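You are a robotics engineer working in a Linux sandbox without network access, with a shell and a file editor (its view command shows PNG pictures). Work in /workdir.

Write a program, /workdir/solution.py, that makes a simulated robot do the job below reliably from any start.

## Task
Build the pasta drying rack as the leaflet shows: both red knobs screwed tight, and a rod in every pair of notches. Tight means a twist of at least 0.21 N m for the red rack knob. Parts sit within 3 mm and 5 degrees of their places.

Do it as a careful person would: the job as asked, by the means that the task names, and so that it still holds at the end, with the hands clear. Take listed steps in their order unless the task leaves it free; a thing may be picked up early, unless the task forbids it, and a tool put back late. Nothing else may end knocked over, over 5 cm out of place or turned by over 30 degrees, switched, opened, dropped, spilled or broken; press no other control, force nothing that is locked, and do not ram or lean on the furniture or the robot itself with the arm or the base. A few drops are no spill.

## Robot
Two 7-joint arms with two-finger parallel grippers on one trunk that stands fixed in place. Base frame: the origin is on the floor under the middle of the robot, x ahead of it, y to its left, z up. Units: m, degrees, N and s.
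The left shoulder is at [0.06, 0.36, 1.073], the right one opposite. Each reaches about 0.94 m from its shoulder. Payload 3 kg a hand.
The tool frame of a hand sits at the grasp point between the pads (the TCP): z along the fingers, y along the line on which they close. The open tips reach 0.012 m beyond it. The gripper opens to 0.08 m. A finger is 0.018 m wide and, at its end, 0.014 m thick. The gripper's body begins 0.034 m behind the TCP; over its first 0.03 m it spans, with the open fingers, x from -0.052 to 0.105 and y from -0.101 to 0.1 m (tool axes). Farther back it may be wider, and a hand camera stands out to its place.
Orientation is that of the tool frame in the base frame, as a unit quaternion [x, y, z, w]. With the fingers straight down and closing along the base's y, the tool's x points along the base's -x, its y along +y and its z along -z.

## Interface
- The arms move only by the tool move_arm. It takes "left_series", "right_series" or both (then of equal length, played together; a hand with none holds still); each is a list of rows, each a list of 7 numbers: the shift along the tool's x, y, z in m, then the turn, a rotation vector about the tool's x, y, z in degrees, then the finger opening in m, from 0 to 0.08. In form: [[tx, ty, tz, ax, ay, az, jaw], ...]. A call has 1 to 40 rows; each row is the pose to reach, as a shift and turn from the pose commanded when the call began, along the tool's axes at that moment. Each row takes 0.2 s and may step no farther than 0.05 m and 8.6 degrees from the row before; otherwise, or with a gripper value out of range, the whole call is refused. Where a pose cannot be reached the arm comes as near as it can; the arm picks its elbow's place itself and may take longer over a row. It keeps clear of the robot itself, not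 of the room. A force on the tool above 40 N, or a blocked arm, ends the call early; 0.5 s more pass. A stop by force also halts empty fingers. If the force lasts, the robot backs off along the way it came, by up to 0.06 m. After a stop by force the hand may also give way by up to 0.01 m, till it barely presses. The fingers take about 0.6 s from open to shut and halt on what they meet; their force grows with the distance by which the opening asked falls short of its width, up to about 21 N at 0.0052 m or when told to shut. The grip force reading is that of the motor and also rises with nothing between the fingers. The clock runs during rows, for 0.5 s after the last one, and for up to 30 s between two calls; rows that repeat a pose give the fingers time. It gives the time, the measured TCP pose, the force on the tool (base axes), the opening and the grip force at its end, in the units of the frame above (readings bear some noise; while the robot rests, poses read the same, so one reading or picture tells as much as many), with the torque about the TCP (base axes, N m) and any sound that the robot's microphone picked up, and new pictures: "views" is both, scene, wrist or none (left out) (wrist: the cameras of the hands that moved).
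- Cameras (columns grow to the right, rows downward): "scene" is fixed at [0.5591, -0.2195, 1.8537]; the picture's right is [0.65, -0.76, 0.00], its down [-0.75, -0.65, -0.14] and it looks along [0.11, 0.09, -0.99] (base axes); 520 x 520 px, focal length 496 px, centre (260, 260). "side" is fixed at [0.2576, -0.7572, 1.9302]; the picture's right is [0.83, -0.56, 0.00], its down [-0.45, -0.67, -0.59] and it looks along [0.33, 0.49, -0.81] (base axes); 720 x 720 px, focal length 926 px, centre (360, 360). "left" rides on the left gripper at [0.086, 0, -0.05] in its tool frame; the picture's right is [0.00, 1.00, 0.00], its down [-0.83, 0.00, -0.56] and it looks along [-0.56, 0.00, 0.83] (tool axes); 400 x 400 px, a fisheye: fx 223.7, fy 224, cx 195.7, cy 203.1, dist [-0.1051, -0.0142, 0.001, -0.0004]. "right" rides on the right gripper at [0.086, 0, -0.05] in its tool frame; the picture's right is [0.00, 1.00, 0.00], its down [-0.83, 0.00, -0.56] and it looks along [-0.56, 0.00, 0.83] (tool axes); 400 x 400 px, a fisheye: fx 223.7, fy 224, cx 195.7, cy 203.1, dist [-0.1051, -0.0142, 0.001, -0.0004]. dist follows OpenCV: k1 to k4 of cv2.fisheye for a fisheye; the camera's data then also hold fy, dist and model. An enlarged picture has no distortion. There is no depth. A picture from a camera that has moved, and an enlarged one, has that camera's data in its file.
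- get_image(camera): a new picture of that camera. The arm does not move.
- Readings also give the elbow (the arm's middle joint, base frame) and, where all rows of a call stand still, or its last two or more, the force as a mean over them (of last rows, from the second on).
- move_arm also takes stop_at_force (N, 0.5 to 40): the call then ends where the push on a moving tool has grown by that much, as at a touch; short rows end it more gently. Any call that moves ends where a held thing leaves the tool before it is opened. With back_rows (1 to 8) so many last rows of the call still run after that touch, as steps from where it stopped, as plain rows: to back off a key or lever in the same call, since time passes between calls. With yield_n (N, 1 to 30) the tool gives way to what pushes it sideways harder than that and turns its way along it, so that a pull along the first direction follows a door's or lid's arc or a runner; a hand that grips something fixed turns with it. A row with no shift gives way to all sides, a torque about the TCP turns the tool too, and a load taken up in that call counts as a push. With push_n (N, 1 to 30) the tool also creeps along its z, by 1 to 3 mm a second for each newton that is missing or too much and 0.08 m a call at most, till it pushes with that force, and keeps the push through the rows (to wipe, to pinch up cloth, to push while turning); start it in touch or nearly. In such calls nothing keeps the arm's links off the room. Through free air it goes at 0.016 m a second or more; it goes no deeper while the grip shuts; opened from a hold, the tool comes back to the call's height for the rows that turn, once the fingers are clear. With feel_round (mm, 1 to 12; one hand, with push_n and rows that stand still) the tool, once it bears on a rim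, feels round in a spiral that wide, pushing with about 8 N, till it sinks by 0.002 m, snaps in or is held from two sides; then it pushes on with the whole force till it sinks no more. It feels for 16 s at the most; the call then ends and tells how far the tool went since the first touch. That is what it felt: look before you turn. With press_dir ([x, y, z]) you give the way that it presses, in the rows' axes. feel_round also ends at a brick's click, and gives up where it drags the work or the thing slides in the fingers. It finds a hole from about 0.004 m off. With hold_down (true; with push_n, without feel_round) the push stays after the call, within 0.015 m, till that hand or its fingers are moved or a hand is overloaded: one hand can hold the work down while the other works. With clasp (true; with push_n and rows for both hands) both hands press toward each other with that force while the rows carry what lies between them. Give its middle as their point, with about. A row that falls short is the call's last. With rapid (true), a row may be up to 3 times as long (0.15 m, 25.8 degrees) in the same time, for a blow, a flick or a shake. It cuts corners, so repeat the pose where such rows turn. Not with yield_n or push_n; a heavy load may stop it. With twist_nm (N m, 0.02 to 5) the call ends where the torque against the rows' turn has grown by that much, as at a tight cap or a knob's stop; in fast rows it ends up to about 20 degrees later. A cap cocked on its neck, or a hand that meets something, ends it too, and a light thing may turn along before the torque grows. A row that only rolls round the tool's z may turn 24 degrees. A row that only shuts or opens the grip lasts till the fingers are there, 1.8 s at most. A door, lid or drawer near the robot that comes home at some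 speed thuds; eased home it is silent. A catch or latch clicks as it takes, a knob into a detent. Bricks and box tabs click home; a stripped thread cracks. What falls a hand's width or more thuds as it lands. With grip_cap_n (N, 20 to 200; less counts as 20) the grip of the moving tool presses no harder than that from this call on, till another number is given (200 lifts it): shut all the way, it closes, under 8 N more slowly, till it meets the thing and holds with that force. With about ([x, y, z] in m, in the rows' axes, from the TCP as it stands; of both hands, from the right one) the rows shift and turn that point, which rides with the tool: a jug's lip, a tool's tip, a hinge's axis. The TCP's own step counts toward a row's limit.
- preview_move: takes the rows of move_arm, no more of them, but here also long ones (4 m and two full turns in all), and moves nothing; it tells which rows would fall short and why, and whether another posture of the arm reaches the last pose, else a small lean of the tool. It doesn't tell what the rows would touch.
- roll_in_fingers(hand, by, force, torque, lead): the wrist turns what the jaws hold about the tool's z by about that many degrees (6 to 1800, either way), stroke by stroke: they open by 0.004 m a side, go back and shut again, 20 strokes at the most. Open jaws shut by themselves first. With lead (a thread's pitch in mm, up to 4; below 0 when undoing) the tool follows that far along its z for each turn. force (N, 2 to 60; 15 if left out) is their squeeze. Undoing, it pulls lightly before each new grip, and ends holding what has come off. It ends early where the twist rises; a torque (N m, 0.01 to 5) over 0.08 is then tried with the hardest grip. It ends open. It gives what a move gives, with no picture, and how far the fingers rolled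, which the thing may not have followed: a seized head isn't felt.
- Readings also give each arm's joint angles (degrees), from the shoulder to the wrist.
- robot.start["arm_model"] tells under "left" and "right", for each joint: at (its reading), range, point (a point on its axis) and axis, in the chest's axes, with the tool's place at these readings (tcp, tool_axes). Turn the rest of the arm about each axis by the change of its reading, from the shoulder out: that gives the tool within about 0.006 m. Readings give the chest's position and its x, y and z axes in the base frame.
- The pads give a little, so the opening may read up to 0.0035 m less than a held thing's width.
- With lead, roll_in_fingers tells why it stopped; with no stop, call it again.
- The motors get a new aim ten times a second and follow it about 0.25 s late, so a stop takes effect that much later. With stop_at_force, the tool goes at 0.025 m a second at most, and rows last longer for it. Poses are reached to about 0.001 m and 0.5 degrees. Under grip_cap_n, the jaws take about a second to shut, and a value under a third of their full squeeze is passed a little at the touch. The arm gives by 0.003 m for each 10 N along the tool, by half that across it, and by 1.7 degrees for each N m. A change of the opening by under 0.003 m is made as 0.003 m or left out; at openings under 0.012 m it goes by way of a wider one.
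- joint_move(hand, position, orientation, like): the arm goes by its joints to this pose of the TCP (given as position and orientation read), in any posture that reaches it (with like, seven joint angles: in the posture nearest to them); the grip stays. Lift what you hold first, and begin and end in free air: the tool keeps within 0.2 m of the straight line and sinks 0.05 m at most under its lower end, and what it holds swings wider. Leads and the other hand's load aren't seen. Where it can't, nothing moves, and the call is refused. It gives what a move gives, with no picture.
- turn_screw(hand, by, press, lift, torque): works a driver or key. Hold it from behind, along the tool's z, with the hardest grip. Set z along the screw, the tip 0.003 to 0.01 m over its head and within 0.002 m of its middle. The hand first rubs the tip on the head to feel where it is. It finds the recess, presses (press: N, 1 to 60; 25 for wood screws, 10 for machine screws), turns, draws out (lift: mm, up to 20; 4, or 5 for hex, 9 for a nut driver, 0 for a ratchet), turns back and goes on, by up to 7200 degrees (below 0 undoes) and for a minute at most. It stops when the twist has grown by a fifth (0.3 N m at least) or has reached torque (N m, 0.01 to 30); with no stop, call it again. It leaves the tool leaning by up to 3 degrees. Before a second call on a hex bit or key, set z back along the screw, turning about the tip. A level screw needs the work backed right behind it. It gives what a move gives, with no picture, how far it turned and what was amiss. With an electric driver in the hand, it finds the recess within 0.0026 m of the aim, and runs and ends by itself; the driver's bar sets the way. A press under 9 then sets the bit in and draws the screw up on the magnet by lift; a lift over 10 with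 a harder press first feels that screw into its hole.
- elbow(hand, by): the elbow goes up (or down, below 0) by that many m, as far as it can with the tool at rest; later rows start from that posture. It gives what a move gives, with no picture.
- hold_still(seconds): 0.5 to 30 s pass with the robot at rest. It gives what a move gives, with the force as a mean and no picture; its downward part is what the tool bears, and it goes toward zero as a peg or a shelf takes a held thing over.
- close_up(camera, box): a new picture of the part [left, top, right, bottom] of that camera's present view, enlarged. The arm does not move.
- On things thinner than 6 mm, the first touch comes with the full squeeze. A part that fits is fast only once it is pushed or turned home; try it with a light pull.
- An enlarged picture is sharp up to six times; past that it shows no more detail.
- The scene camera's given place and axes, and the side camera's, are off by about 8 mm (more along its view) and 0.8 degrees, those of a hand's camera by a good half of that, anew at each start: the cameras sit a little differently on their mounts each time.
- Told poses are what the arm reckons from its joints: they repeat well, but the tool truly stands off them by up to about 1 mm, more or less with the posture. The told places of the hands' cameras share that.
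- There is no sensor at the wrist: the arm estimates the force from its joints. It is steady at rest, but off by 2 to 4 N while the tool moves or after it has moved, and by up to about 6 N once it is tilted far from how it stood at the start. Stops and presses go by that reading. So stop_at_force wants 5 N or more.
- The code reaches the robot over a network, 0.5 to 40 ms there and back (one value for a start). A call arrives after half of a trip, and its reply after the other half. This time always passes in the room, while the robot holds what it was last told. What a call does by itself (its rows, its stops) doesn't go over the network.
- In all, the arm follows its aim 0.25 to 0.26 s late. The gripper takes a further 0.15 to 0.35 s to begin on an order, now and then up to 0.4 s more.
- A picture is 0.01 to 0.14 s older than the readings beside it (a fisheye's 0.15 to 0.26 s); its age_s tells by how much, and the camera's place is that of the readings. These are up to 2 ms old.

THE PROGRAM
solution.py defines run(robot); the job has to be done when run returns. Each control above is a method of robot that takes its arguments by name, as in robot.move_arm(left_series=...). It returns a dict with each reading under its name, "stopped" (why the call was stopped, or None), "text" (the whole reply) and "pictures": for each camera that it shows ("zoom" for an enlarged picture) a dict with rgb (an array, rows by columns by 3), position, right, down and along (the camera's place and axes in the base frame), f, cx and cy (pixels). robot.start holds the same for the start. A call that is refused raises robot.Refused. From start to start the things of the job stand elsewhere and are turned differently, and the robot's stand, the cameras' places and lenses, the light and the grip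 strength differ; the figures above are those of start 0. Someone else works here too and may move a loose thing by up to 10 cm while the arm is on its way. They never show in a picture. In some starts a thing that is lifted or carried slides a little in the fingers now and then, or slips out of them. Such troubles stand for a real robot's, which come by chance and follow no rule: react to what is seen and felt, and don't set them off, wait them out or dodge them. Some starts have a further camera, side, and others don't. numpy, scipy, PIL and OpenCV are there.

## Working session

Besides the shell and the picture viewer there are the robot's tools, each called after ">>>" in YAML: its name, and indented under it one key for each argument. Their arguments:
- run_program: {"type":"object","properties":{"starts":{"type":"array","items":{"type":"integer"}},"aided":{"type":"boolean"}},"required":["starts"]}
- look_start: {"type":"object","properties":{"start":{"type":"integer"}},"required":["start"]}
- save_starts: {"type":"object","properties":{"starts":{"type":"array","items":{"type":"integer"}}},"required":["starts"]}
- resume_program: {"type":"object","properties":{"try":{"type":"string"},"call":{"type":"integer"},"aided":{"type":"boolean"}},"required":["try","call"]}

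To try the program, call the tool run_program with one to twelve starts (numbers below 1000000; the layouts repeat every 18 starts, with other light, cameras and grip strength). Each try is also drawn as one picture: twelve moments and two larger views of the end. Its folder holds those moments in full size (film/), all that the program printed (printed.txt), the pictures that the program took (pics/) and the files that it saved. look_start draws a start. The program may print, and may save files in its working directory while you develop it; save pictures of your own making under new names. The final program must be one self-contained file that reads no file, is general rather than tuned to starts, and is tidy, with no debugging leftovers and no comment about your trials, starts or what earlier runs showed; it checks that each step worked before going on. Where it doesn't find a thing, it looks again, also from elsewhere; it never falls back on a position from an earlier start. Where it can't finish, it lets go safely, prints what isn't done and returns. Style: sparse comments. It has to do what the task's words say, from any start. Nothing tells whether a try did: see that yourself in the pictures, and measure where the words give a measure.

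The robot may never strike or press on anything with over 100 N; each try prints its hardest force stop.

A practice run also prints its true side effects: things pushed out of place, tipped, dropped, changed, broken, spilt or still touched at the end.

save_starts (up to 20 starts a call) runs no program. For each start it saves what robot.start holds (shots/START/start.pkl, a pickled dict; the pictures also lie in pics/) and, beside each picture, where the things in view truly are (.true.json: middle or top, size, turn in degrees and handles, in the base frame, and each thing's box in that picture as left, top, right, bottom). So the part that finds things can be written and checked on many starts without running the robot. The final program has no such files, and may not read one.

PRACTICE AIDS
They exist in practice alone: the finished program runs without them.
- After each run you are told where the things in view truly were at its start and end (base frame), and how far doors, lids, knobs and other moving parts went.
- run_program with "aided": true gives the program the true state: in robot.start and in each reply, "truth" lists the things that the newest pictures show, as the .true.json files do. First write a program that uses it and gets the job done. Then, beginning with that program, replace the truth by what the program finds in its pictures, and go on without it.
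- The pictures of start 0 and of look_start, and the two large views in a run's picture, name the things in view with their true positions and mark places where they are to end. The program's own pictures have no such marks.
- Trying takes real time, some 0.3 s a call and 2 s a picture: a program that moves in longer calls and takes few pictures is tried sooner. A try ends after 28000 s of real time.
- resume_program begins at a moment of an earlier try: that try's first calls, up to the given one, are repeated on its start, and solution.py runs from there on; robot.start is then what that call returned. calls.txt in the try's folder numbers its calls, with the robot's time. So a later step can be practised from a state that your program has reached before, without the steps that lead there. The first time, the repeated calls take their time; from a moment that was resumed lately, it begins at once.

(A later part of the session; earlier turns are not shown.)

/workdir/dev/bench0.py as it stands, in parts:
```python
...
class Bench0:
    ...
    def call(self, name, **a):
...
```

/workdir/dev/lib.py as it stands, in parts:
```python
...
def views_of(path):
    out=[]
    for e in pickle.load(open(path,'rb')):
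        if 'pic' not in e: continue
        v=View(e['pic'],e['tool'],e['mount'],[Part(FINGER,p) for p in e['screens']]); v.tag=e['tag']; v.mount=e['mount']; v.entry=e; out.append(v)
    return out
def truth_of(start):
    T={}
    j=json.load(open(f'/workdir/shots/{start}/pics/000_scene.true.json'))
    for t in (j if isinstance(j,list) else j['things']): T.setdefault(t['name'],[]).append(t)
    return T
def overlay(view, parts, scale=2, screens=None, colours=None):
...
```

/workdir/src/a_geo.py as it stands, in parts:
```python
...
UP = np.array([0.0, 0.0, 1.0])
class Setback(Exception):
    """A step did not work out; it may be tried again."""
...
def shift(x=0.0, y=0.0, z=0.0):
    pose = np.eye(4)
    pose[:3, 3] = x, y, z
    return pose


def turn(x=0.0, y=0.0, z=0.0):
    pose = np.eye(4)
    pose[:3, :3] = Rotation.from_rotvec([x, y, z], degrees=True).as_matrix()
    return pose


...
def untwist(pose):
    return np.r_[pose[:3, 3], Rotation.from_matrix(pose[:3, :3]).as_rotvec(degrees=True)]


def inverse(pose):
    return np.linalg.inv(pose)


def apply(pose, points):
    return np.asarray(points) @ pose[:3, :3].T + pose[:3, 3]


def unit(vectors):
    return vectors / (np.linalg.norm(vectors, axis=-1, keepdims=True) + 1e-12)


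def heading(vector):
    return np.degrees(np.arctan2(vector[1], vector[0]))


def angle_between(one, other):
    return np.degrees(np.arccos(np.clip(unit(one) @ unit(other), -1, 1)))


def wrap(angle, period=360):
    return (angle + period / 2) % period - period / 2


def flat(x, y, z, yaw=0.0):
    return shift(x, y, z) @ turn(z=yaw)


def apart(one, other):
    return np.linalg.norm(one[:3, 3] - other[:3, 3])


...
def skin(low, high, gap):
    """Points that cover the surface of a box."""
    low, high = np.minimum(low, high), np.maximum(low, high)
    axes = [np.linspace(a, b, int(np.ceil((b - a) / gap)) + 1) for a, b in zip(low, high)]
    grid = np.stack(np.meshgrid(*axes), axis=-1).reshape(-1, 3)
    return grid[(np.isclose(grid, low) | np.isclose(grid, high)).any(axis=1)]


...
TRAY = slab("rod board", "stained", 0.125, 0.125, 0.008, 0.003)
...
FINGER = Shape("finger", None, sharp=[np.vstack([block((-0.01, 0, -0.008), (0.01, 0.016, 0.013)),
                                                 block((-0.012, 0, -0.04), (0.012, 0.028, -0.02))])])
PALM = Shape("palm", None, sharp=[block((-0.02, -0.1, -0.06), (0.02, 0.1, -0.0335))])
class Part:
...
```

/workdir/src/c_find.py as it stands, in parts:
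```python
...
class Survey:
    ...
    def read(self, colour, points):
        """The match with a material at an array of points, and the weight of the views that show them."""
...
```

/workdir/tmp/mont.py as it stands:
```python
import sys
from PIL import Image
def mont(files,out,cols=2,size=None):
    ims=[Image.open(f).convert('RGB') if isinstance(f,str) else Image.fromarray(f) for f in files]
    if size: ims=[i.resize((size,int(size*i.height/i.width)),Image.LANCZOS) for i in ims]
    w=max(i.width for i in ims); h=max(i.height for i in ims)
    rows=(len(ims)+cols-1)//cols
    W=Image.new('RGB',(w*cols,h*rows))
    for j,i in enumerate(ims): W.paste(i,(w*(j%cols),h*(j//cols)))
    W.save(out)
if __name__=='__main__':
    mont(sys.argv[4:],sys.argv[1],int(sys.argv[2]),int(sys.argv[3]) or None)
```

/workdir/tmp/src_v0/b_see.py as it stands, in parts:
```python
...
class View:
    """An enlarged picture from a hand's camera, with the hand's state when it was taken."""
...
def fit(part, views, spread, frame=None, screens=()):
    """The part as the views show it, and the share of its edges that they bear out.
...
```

```bash
cd /workdir && python3 - <<'E'
exec(open('dev/lib.py').read())
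V=views_of('runs/017_start5/log.pkl'); W=views_of('runs/018_start5/log.pkl'); X=views_of('runs/010_start5/log.pkl')
mont([v.rgb for v in [V[0],V[4],V[9],X[7],W[0],W[2],W[4],X[2]]],'tmp/a.png',4,440)
print(V[0].rgb.shape,W[0].rgb.shape,W[0].f)
E
tail -n 22 runs/013_start5/printed.txt | cut -c1-330
```

```text
(400, 400, 3) (400, 400, 3) 240.0
down t 111.0 [-0.4  0.9 -4.9] q7 -42.6 [([0.726, 0.048, 0.755], -99.0, 0), ([0.74, 0.137, 0.929], -98.0, 0), ([0.74, 0.137, 0.955], -127.0, 0)] [-0.7, 0.7, 1.1] 0.18 0.0262 ["stopped in row 7 (left hand): the force on the tool changed by as much as was asked; the commanded pose now lies on the row's line, as far along as th"]
back t 113.0 [-1.1 -0.6 -5. ] q7 89.7 [([0.8, 0.063, 0.755], -46.0, 0), ([0.739, 0.126, 0.929], -47.0, 1), ([0.739, 0.126, 0.955], -70.0, 1)] [0.0, 0.7, 1.3] 0.07 0.0265 []
turn t 116.1 [-0.3 -0.8 -5.3] q7 -0.7 [([0.8, 0.063, 0.755], -46.0, 0), ([0.732, 0.136, 0.929], -50.0, 3), ([0.731, 0.137, 0.955], -168.0, 3)] [0.2, -1.7, 5.2] 0.02 0.0262 []
turn t 119.2 [ 0.8 -1.  -5.6] q7 -90.3 [([0.8, 0.063, 0.755], -46.0, 0), ([0.744, 0.142, 0.93], -49.0, 5), ([0.745, 0.144, 0.955], 95.0, 5)] [-1.6, -2.1, 4.9] 0.11 0.0262 []
turn t 122.2 [ 0.2 -3.  -6.1] q7 -180.2 [([0.8, 0.063, 0.755], -46.0, 0), ([0.748, 0.129, 0.93], -50.0, 4), ([0.75, 0.13, 0.955], -2.0, 4)] [-1.2, -1.6, 5.6] 0.14 0.0262 []
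pull t 123.6 [ 0.1 -2.5 -6.1] q7 -180.3 [([0.8, 0.063, 0.755], -46.0, 0), ([0.748, 0.13, 0.93], -50.0, 4), ([0.75, 0.13, 0.955], -2.0, 3)] [-1.6, -2.3, 1.3] 0.11 0.0262 []
open t 124.8 [ 0.3 -1.4 -6.4] q7 -180.0 [([0.8, 0.063, 0.755], -46.0, 0), ([0.738, 0.13, 0.929], -50.0, 1), ([0.738, 0.13, 0.954], -3.0, 1)] [-0.2, 0.5, 1.0] 0.12 0.0405 []
back t 126.9 [-0.1  1.1 -6.6] q7 -48.0 [([0.8, 0.063, 0.755], -46.0, 0), ([0.738, 0.128, 0.929], -50.0, 0), ([0.738, 0.128, 0.954], -2.0, 0)] [-0.3, -0.1, 1.5] -0.02 0.0405 []
roll t 193.9 [ 0.2 -4.8 -5.6] q7 -186.2 [([0.8, 0.063, 0.755], -46.0, 0), ([0.738, 0.128, 0.929], -47.0, 0), ([0.738, 0.128, 0.951], 30.0, 0)] [1.2, -0.3, 0.9] 0.08 0.0415 ['fingers rolled: 1050.0', 'strokes: 7']
roll t 265.5 [-0.7 -3.2 -5.3] q7 -88.4 [([0.8, 0.063, 0.755], -46.0, 0), ([0.739, 0.128, 0.929], -48.0, 0), ([0.738, 0.128, 0.949], -86.0, 0)] [1.4, 0.1, 2.4] 0.06 0.0418 ['fingers rolled: 849.0', 'strokes: 7', 'stopped: the twist at the wrist rose to the torque asked for']
```

View /workdir/tmp/a.png

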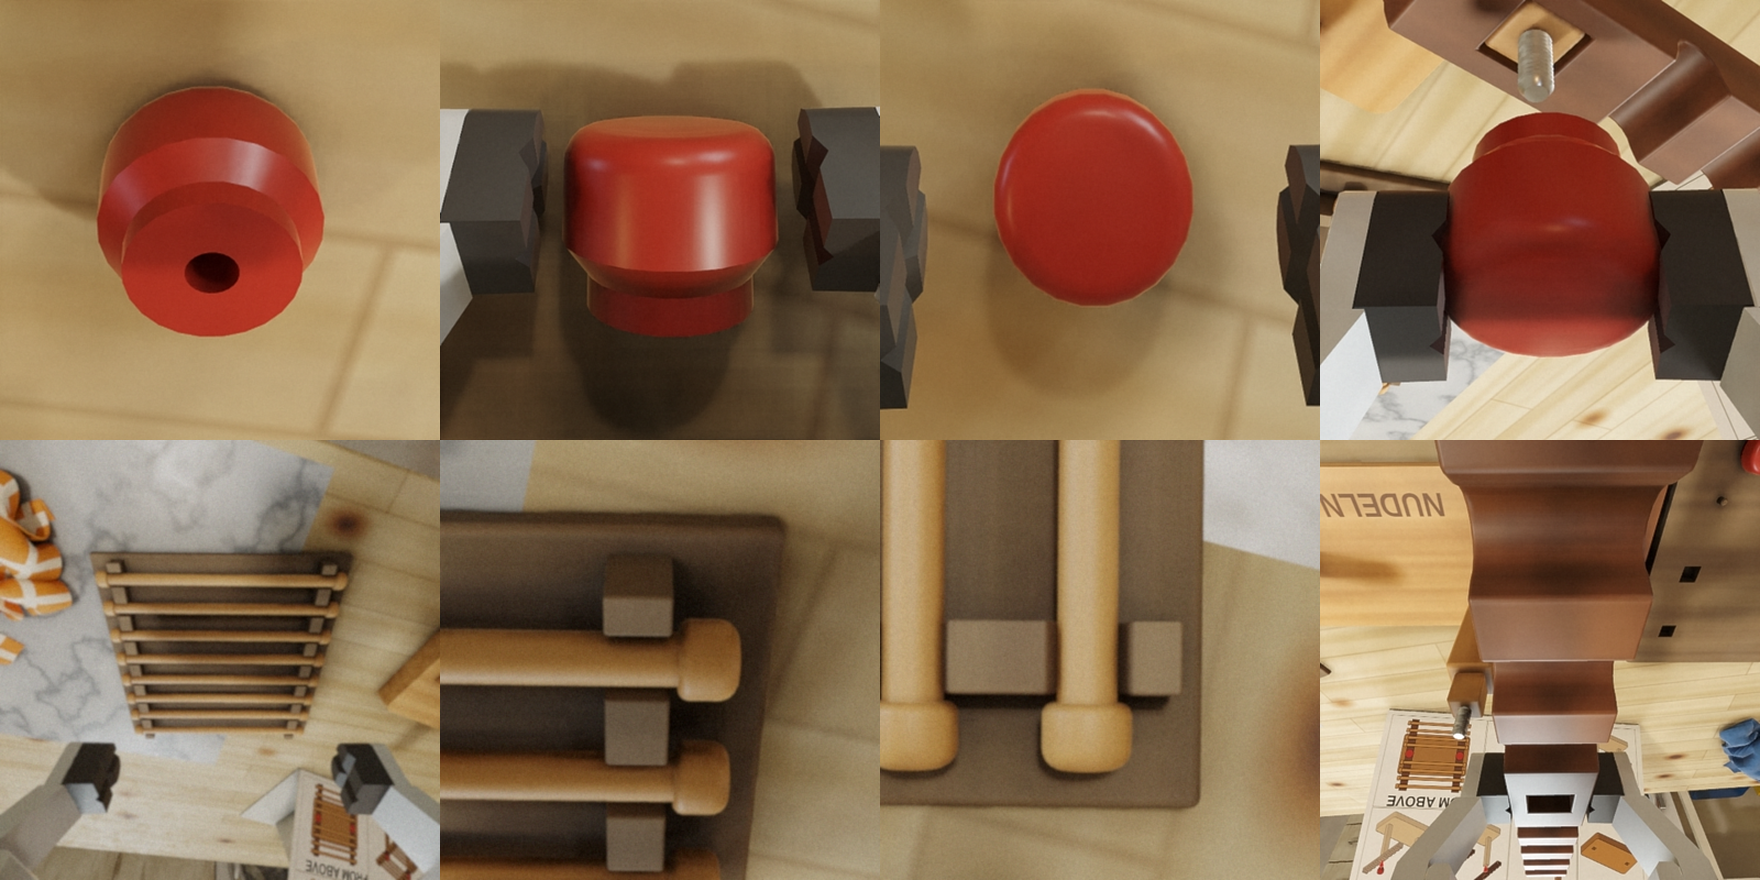

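```bash
cd /workdir && cat dev/e5.py; cat runs/0*/printed.txt runs/0*/calls.txt | grep -o "stopped[^']*" | sed 's/[0-9.]\+/N/g' | cut -c1-230 | sort | uniq -c | sort -rn | head -12; head -c 900 runs/018_start5/calls.txt; ls runs/018_start5 runs/018_start5/pics | head -30; cat runs/014_start5/printed.txt | cut -c1-250 | tail -n 22
```

```text
def main(b, robot):
    b.verbose=False
    T={}
    for t in robot.start['truth']: T.setdefault(t['name'],[]).append(t)
    L,R=b.left,b.right
    for a in (L,R):
        p=a.tool[:3,3]; a.move(hand_pose((min(p[0],.6),p[1],1.07),0))
    R.move(hand_pose((.5,-.45,1.07),0))
    for y in (.45,.25,.05):
        L.move(L.vantage(np.array([.76,y,.74]),.39,-170,-34)); L.rest()
        b.keep('L',L.look())
    B=np.array(T['pasta rack base'][0]['centre'])+[0,0,.015]; base=Part(BASE,flat(*B,T['pasta rack base'][0]['yaw']))
    for arm in (L,R):
        az=arm.bearing(B); s=arm.sign
        if arm is R:
            L.move(hand_pose((.5,.45,1.07),0))
            for y in (-.45,-.25):
                R.move(R.vantage(np.array([.76,y,.74]),.39,170,-34)); R.rest(); b.keep('R',R.look())
        for yaw,lean in [(-180,-36),(-90,0),(0,10)]:
            p=arm.vantage(B,.36,az+s*yaw,lean); p[2,3]=max(p[2,3],1.0)
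            while not arm.reaches(p,.015): p=shift(*-.01*unit(B-arm.shoulder)*[1,1,0])@p
            arm.move(p); arm.rest()
            b.keep('cal'+arm.side,arm.look(base.corners))
            print(arm.reading('joint angles'))
      5 stopped in row N (left hand): the force on the tool passed its limit at N N (the readings are from after the stop); the commanded pose is now the measured one
      5 stopped in row N (left hand): the force on the tool changed by as much as was asked; the commanded pose now lies on the row
      4 stopped
      2 stopped in row N (left hand): the force on the tool passed its limit at N N (the reading
      1 stopped: the twist at the wrist rose to the torque asked for
      1 stopped: the grip shut on nothing
      1 stopped in row N (right hand): the force on the tool passed its limit at N N (the readings are from after the stop); the commanded pose is now the measured one
      1 stopped in row N (left hand): the force on the tool passed its limit at N N (the readings
1 1.4 s move_arm
2 2.1 s move_arm
3 4.1 s move_arm
4 10.8 s move_arm
5 11.8 s hold_still
6 11.9 s close_up
7 15.6 s move_arm
8 16.6 s hold_still
9 16.7 s close_up
10 19.8 s move_arm
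11 20.8 s hold_still
12 20.9 s close_up
13 23.4 s move_arm
14 24.6 s move_arm
15 25.6 s hold_still
16 25.6 s close_up
17 27.4 s move_arm
18 29.1 s move_arm
19 30.2 s move_arm
20 33.3 s move_arm
21 34.2 s move_arm
22 35.3 s hold_still
23 35.3 s close_up
24 35.3 s close_up
25 36.2 s move_arm
26 37.2 s hold_still
27 37.3 s close_up
28 37.3 s close_up
29 38.2 s move_arm
30 39.2 s hold_still
31 41.1 s move_arm
32 42.7 s move_arm
33 42.7 s get_image
34 44.3 s move_arm
35 45.5 s move_arm
36 45.5 s get_image
37 48.5 s move_arm
38 49.2 s move_arm
39 50.2 s hold_still
40 50.3 s close_up
41 51.8 s move_arm
42 53.5 s move_arm
43 54.4 s move_arm
44 56.4 s move_arm
45 57.1 s move_arm
46 58.1 s hold_still
47 58.2 s close_upruns/018_start5:
calls.txt
film
film.png
log.pkl
pics
printed.txt
solution.py
state.pkl

runs/018_start5/pics:
152_zoom.json
152_zoom.png
159_zoom.json
159_zoom.png
166_zoom.json
166_zoom.png
167_zoom.json
167_zoom.png
168_zoom.json
168_zoom.png
178_zoom.json
178_zoom.png
184_zoom.json
184_zoom.png
185_zoom.json
185_zoom.png
186_zoom.json
186_zoom.png
197_zoom.json
left_position: [0.7394, 0.1327, 0.964]
left_orientation: [0.748, 0.663, 0.002, 0.003]
left_contact_force: [1.0, 1.5, 0.1]
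left_mean force: [0.94, 1.35, 0.24]
left_torque: [-0.18, 0.02, 0.62]
left_finger_gap: 0.0262
left_grasp_force: 37.6
left_joint angles: [5.5, 36.6, 17.0, 83.1, -11.4, 61.6, -72.3]
left_elbow: [0.308, 0.312, 1.279]
right_position: [0.4998, -0.4504, 1.0698]
right_orientation: [-0.001, 1.0, -0.001, -0.001]
right_contact_force: [1.4, -0.4, 0.7]
right_mean force: [1.33, -0.36, 0.68]
right_torque: [-0.21, 0.13, 0.16]
right_finger_gap: 0.0799
right_grasp_force: 0.0
right_joint angles: [-2.4, -16.9, -8.7, 137.0, -3.0, 59.8, -9.3]
right_elbow: [0.0451, -0.3719, 1.3989]
left joints allow a turn about the tool's z of: [150.0, -210.0]
chest position: [0.0, -0.0001, 1.0729]
chest axes: [[1.0, 0.0, 0.0], [0.0, 1.0, 0.0], [0.0, 0.0, 1.0]]
open q7 -73.2 [([0.801, 0.064, 0.755], -48.0, 0), ([0.74, 0.131, 0.929], -46.0, 0), ([0.74, 0.131, 0.949], -111.0, 0)] [1.0, 1.1, 0.2] 0.04 0.0401 []
```

```bash
cd /workdir && cp -r src tmp/src_v1 && cat > src/d_arm.py <<'E'
# ---------------------------------------------------------------- the arms

DOWN = np.diag([-1.0, 1.0, -1.0, 1.0])
FINGER_POINTS = np.array([(x * wide, y * thick, z) for x in (-1, -0.5, 0, 0.5, 1) for y in (0, 0.33, 0.67, 1)
                          for z, wide, thick in [(0.012, 0.009, 0.014), (0.006, 0.009, 0.015), (0, 0.009, 0.016),
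                                                 (-0.008, 0.009, 0.019), (-0.02, 0.011, 0.026)]])
HAND = np.vstack([
    skin((-0.02, -0.099, -0.034), (0.02, 0.099, -0.034), 0.008),
    skin((-0.02, -0.099, -0.06), (0.02, 0.099, -0.046), 0.015),
    skin((-0.028, -0.101, -0.11), (0.028, 0.101, -0.07), 0.02),
    skin((-0.032, -0.095, -0.15), (0.032, 0.095, -0.13), 0.022),
    skin((-0.053, -0.02, -0.088), (-0.026, 0.02, -0.046), 0.014),
    skin((0.03, -0.006, -0.095), (0.09, 0.006, -0.068), 0.014),
    apply(shift(0.086, 0, -0.05) @ turn(y=-34), skin((-0.013, -0.013, -0.026), (0.013, 0.013, 0), 0.009))])
NECK = np.array([(0, 0, z) for z in np.arange(-0.12, -0.27, -0.024)])
BODY_RADII = np.r_[np.zeros(2 * len(FINGER_POINTS) + len(HAND)), [0.049] * len(NECK), 0.06, 0.055, 0.045, 0.045, [0.055] * 3]
UPPER_ARM, FOREARM, HUB, WRIST = 0.3266, 0.3928, 0.207, 0.088


def hand_pose(point, yaw, lean=0.0, roll=0.0):
    """Fingers down at yaw; lean tips them away from the camera's side, roll about the camera's direction."""
    return flat(*point, yaw) @ turn(x=roll) @ turn(y=-lean) @ DOWN


def slant(tool):
    return angle_between(tool[:3, 2], -UP)


class Arm:
    def __init__(self, bench, side):
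        self.bench, self.side, self.sign = bench, side, 1 if side == "left" else -1
        start = bench.robot.start
        chest = np.array(start["chest position"])
        self.shoulder = chest + np.array(start["arm_model"][side]["point"][0]) @ np.array(start["chest axes"])
        self.home = hand_pose(self.shoulder + (0.43, 0.09 * self.sign, 0.01), 0)
        self.lens = start["pictures"][side]
        camera = shift(*self.lens["position"])
        camera[:3, :3] = Rotation.from_matrix(np.c_[self.lens["right"], self.lens["down"], self.lens["along"]]).as_matrix()
        self.mount = inverse(self.tool) @ camera
        self.opening = min(self.gap, 0.08)
        self.load = self.grasp = None

    def reading(self, name):
        return self.bench.readings[f"{self.side}_{name}"]

    @property
    def tool(self):
        pose = shift(*self.reading("position"))
        pose[:3, :3] = Rotation.from_quat(self.reading("orientation")).as_matrix()
        return pose

    @property
    def gap(self):
        return self.reading("finger_gap")

    @property
    def carried(self):
        return Part(self.load, self.tool @ self.grasp)

    def bearing(self, point):
        return heading(point - self.shoulder)

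    def mid_yaw(self, point):
        """The hand's yaw at which the last joint is in the middle of its range."""
        return self.bearing(point) - 45 * self.sign

    def wrist(self, tool):
        axis = tool[:3, 2]
        hub = tool[:3, 3] - HUB * axis
        back = self.shoulder - hub
        return hub + WRIST * unit(back - (back @ axis) * axis)

    def forearm(self, tool):
        """The direction from the wrist up the forearm."""
        back = self.shoulder - self.wrist(tool)
        span, way = np.linalg.norm(back), unit(back)
        bend = np.arccos(np.clip((FOREARM ** 2 + span ** 2 - UPPER_ARM ** 2) / (2 * FOREARM * span), -1, 1)) + 0.21
        return np.cos(bend) * way + np.sin(bend) * unit(UP - way[2] * way)

    def slack(self, tool):
        """How much farther the arm could stretch at this pose."""
        return UPPER_ARM + FOREARM - np.linalg.norm(self.wrist(tool) - self.shoulder)

    def coordinates(self, tool):
        """Position, swing and spin of the tool; the spin is unwound about the middle of the last joint's range."""
        axis = np.array([tool[1, 2], -tool[0, 2], 0])
        swing = unit(axis) * np.degrees(np.arctan2(np.linalg.norm(axis), -tool[2, 2]))
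        middle = self.mid_yaw(tool[:3, 3])
        return np.r_[tool[:3, 3], swing, middle + wrap(heading((turn(*-swing) @ tool @ DOWN)[:3, 0]) - middle)]

    def winding(self, tool):
        return self.coordinates(tool)[6] - self.mid_yaw(tool[:3, 3])

    def reaches(self, tool, slack=0.008):
        return self.slack(tool) > slack and abs(self.winding(tool)) < 152

    def drawn_in(self, tool, more=0.0):
        """The pose moved toward the shoulder until it is within reach, and then some more."""
        inward = unit((self.shoulder - tool[:3, 3]) * (1, 1, 0))
        for _ in range(4):
            tool = shift(*inward * np.clip(0.015 - self.slack(tool), 0, 0.1)) @ tool
        return shift(*inward * more) @ tool

    def path(self, poses, step=0.03, angle=8.0):
        rows = []
        for one, other in itertools.pairwise(map(self.coordinates, poses)):
            change = other - one
            count = max(np.linalg.norm(change[:3]) / step, (np.linalg.norm(change[3:6]) + abs(change[6])) / angle)
            for c in np.linspace(one, other, max(1, int(np.ceil(count))) + 1)[1:]:
                rows.append(shift(*c[:3]) @ turn(*c[3:6]) @ turn(z=c[6]) @ DOWN)
        return rows

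    def body(self, tool, opening):
        """Points that stand for the fingers, the hand and the forearm; BODY_RADII holds their radii."""
        finger, wrist, along = FINGER_POINTS + (0, opening / 2, 0), self.wrist(tool), self.forearm(tool)
        inner = self.sign * unit(np.cross(self.shoulder - wrist, tool[:3, 2]))
        balls = [wrist + sideways * inner + back * along for sideways, back in
                 [(0, 0), (0.075, 0), (0.08, 0.06), (0.08, 0.12), (0, 0.1), (0, 0.18), (0, 0.26)]]
        return np.vstack([apply(tool, np.vstack([finger, finger * (1, -1, 1), HAND, NECK])), balls])

    def play(self, rows, **options):
        """Plays rows of move_arm; tells whether a touch or a twist that was asked for ended them."""
        series = [[*map(float, row), float(self.opening)] for row in rows]
        reply = self.bench.call("move_arm", **{f"{self.side}_series": series}, **options)
        if reply["stopped"] and "as much as was asked" in reply["stopped"]:
            return True
        if reply["stopped"] or "out of reach" in reply["text"]:
            raise Setback(f"{self.side} hand: {reply['stopped'] or 'out of reach'}")
        return False

    def move(self, *poses, step=0.03, angle=8.0, **options):
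        rows = self.path([self.tool, *poses], step, angle)
        for first in range(0, len(rows), 40):
            back = inverse(self.tool)
            if self.play([untwist(back @ row) for row in rows[first:first + 40]], **options):
                return True
        return False

    def settle(self, pose, step=0.01):
        """Goes to a pose and corrects what is left."""
        for _ in range(3):
            self.move(pose, pose, step=step)
            if apart(self.tool, pose) < 0.0003:
                break

    def bring(self, pose):
        """Takes the load to a pose."""
        self.settle(pose @ inverse(self.grasp))

    def lower(self, depth, force):
        return self.move(shift(z=-depth) @ self.tool, step=0.003, stop_at_force=force)

    def grip(self, opening):
        self.opening = opening
        self.play([np.zeros(6)])
        return self.gap

    def rest(self):
        self.bench.call("hold_still", seconds=0.5)

    def fisheye(self, points):
        seen = apply(inverse(self.tool @ self.mount), points)
        angle = np.arctan2(np.hypot(seen[:, 0], seen[:, 1]), seen[:, 2]).clip(max=1.0)
        radius = angle * np.polyval([*self.lens["dist"][::-1], 1], angle ** 2) * self.lens["f"]
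        return unit(seen[:, :2]) * radius[:, None] + (self.lens["cx"], self.lens["cy"])

    def look(self, points=None, margin=6):
        """An enlarged picture of these points, or a wide one."""
        centre = np.array([self.lens["cx"], self.lens["cy"]])
        half = widest = 0.56 * self.lens["f"]
        if points is not None:
            spots = self.fisheye(np.atleast_2d(points))
            half = np.clip(np.ptp(spots, axis=0).max() / 2 + margin, 30, widest)
            aside = (spots.min(axis=0) + spots.max(axis=0)) / 2 - centre
            centre = centre + unit(aside) * min(np.linalg.norm(aside), 0.83 * self.lens["f"] - half)
        reply = self.bench.call("close_up", camera=self.side, box=[*map(float, centre - half), *map(float, centre + half)])
        fingers = [Part(FINGER, self.tool @ turn(z=side) @ shift(y=self.gap / 2)) for side in (0, 180)]
        return View(reply["pictures"]["zoom"], self.tool, self.mount, [*fingers, Part(PALM, self.tool)])

    def vantage(self, point, distance, yaw, lean=0.0):
        """The tool pose whose camera looks straight at point."""
        tool = hand_pose((0, 0, 0), yaw, lean)
        return shift(*(point - apply(tool @ self.mount, (0, 0, distance)))) @ tool


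E
python3 - <<'E'
exec(open('/workdir/dev/lib.py').read())
print(len(HAND),len(FINGER_POINTS))
for s in range(18):
    st=pickle.load(open(f'/workdir/shots/{s}/start.pkl','rb')); print(s,st['left_position'],st['right_position'],st['left_orientation'],st['pictures']['left']['f'],st['pictures']['left']['cx'],st['pictures']['left']['cy']) if s%3==0 else None
# tray and rod dimensions from run 018
V=views_of('/workdir/runs/018_start5/log.pkl'); T=truth_of(5); print(T['rod board'] if 'rod board' in T else T.keys())
t=T['rod board'][0]; tray=Part(TRAY,flat(*t['centre'],t['yaw'])@shift(z=.004))
p,b=fit(tray,V[:2],[.002,.002,.002,.1,.1,1]); print(untwist(inverse(tray.pose)@p.pose),b)
mont([overlay(v,[p],1.5) for v in (V[0],V[1],V[2])],'/workdir/tmp/a.png',3,600)
E
```

```text
616 100
0 [0.6358, 0.1705, 1.0586] [0.4454, -0.2725, 1.0633] [0.0, 1.0, 0.0, 0.0] 223.7 195.7 203.1
3 [0.5557, 0.2887, 1.0143] [0.5278, -0.1993, 1.0124] [0.0, 1.0, 0.0, 0.0] 223.7 195.7 203.1
6 [0.5744, 0.1885, 1.0359] [0.6356, -0.2304, 1.0075] [-0.002, 1.0, -0.001, -0.001] 223.7 195.7 203.1
9 [0.6016, 0.1671, 1.0503] [0.4995, -0.302, 1.037] [0.0, 1.0, 0.0, 0.0] 223.7 195.7 203.1
12 [0.5589, 0.1229, 1.0712] [0.5377, -0.2835, 1.0524] [0.0, 1.0, 0.0, 0.0] 223.7 195.7 203.1
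15 [0.4927, 0.2033, 1.0687] [0.4981, -0.3099, 1.0086] [0.001, 1.0, 0.0, 0.001] 223.7 195.7 203.1
dict_keys(['pasta rack base', 'pasta rack upright', 'notched rail', 'drying rod', 'red rack knob', 'pasta rack parts board'])Traceback (most recent call last):
  File "<stdin>", line 7, in <module>
KeyError: 'rod board'
```

View /workdir/tmp/a.png

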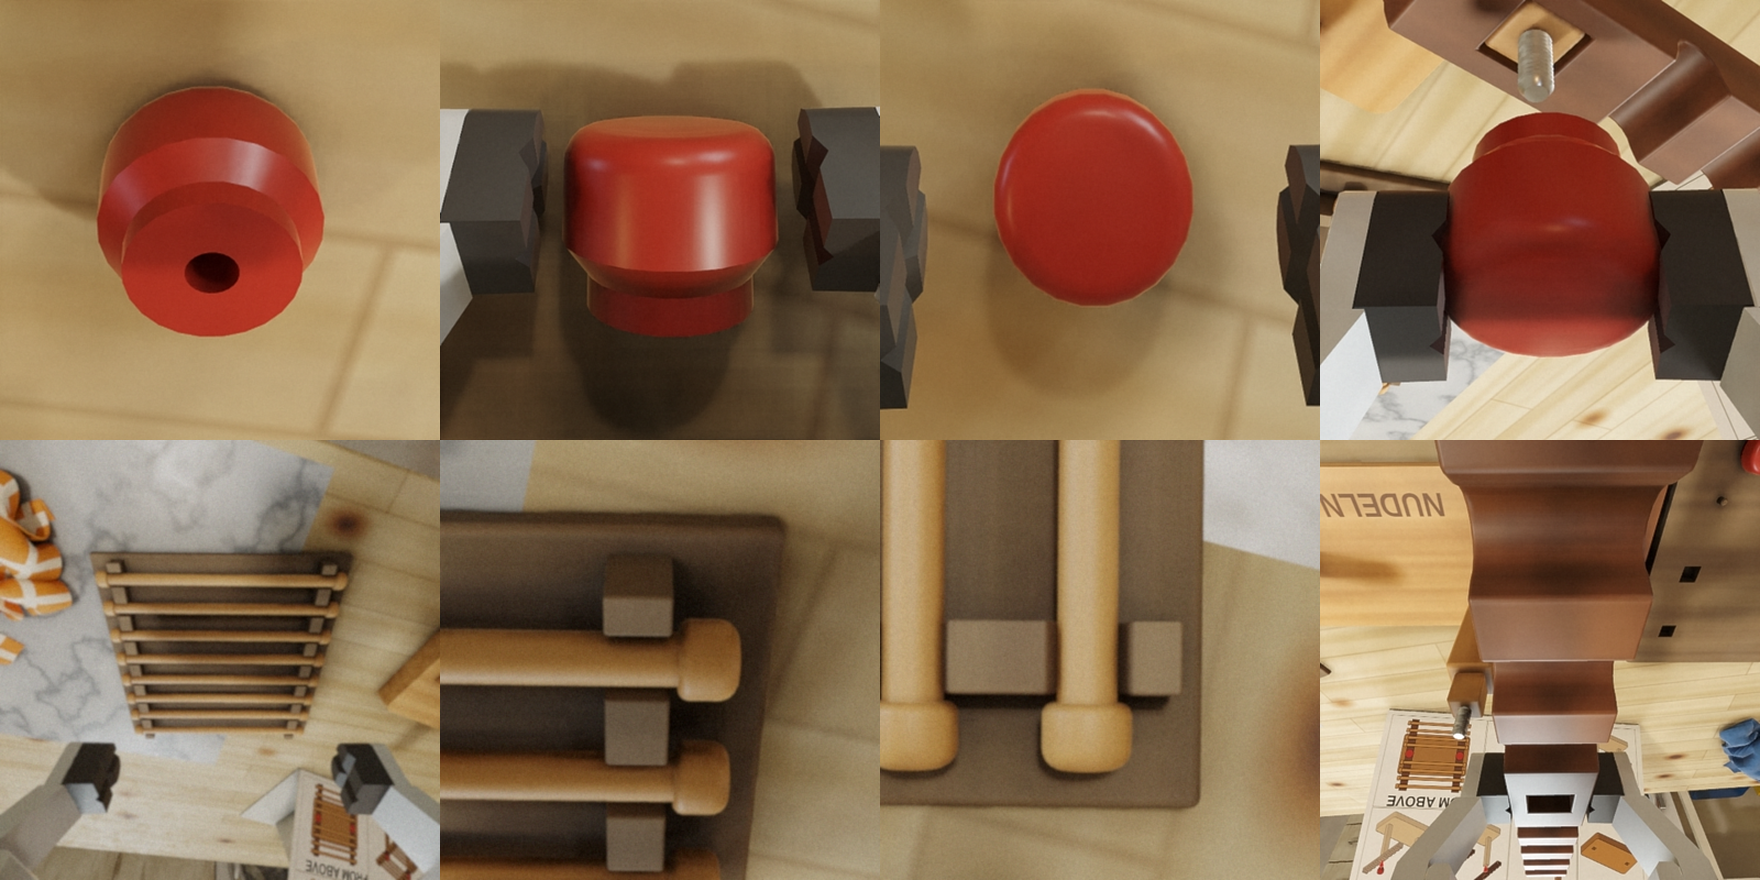

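```bash
cd /workdir && grep -h -o '"name": "rod board[^}]*' -r shots/*/pics/*.true.json | head -3; python3 - <<'E'
exec(open('/workdir/dev/lib.py').read())
for s in range(18):
  for f in glob.glob(f'shots/{s}/pics/*.true.json'):
    j=json.load(open(f))
    for t in (j if isinstance(j,list) else j['things']):
        if 'rod' in t['name'] and 'drying' not in t['name'] and s<6: print(s,f[-16:],t)
V=views_of('/workdir/runs/018_start5/log.pkl'); T=truth_of(5)
c=np.mean([t['centre'] for t in T['drying rod']],axis=0); tray=Part(TRAY,flat(c[0],c[1],.748,14))
p,b=fit(tray,V[:2],[.002,.002,.002,.1,.1,1]); print(untwist(inverse(tray.pose)@p.pose),b)
mont([overlay(v,[p],1.5) for v in (V[0],V[1],V[2])],'/workdir/tmp/a.png',3,560)
E
```

```text
"name": "rod board", "centre": [0.77, -0.219, 0.752], "size": [0.25, 0.25, 0.024], "yaw": -100.0, "tilt": 0, "foot_top_z": [0.74, 0.764], "box": [-5, 130, 63, 233]
"name": "rod board", "centre": [0.77, -0.219, 0.752], "size": [0.25, 0.25, 0.024], "yaw": -100.0, "tilt": 0, "foot_top_z": [0.74, 0.764], "box": [157, 160, 289, 269]
"name": "rod board", "centre": [0.77, -0.219, 0.752], "size": [0.25, 0.25, 0.024], "yaw": -100.0, "tilt": 0, "foot_top_z": [0.74, 0.764], "box": [283, 249, 467, 435]
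1 0_side.true.json {'name': 'rod board', 'centre': [0.77, -0.219, 0.752], 'size': [0.25, 0.25, 0.024], 'yaw': -100.0, 'tilt': 0, 'foot_top_z': [0.74, 0.764], 'box': [272, 458, 503, 666]}
1 _scene.true.json {'name': 'rod board', 'centre': [0.77, -0.219, 0.752], 'size': [0.25, 0.25, 0.024], 'yaw': -100.0, 'tilt': 0, 'foot_top_z': [0.74, 0.764], 'box': [283, 249, 467, 435]}
1 _right.true.json {'name': 'rod board', 'centre': [0.77, -0.219, 0.752], 'size': [0.25, 0.25, 0.024], 'yaw': -100.0, 'tilt': 0, 'foot_top_z': [0.74, 0.764], 'box': [157, 160, 289, 269]}
1 0_left.true.json {'name': 'rod board', 'centre': [0.77, -0.219, 0.752], 'size': [0.25, 0.25, 0.024], 'yaw': -100.0, 'tilt': 0, 'foot_top_z': [0.74, 0.764], 'box': [-5, 130, 63, 233]}
2 0_side.true.json {'name': 'rod board', 'centre': [0.765, -0.326, 0.752], 'size': [0.25, 0.25, 0.024], 'yaw': -92.0, 'tilt': 0, 'foot_top_z': [0.74, 0.764], 'box': [294, 223, 440, 306]}
2 _scene.true.json {'name': 'rod board', 'centre': [0.765, -0.326, 0.752], 'size': [0.25, 0.25, 0.024], 'yaw': -92.0, 'tilt': 0, 'foot_top_z': [0.74, 0.764], 'box': [294, 274, 464, 440]}
2 _right.true.json {'name': 'rod board', 'centre': [0.765, -0.326, 0.752], 'size': [0.25, 0.25, 0.024], 'yaw': -92.0, 'tilt': 0, 'foot_top_z': [0.74, 0.764], 'box': [107, 151, 253, 264]}
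2 0_left.true.json {'name': 'rod board', 'centre': [0.765, -0.326, 0.752], 'size': [0.25, 0.25, 0.024], 'yaw': -92.0, 'tilt': 0, 'foot_top_z': [0.74, 0.764], 'box': [-5, 205, 64, 279]}
3 0_side.true.json {'name': 'rod board', 'centre': [0.769, -0.183, 0.752], 'size': [0.25, 0.25, 0.024], 'yaw': -98.0, 'tilt': 0, 'foot_top_z': [0.74, 0.764], 'box': [348, 173, 525, 299]}
3 _scene.true.json {'name': 'rod board', 'centre': [0.769, -0.183, 0.752], 'size': [0.25, 0.25, 0.024], 'yaw': -98.0, 'tilt': 0, 'foot_top_z': [0.74, 0.764], 'box': [259, 287, 417, 445]}
3 _right.true.json {'name': 'rod board', 'centre': [0.769, -0.183, 0.752], 'size': [0.25, 0.25, 0.024], 'yaw': -98.0, 'tilt': 0, 'foot_top_z': [0.74, 0.764], 'box': [144, 189, 282, 289]}
3 0_left.true.json {'name': 'rod board', 'centre': [0.769, -0.183, 0.752], 'size': [0.25, 0.25, 0.024], 'yaw': -98.0, 'tilt': 0, 'foot_top_z': [0.74, 0.764], 'box': [-3, 175, 70, 270]}
[-0.0008  0.0015 -0.0028 -0.006   0.0063  0.5812] 0.7501834
```

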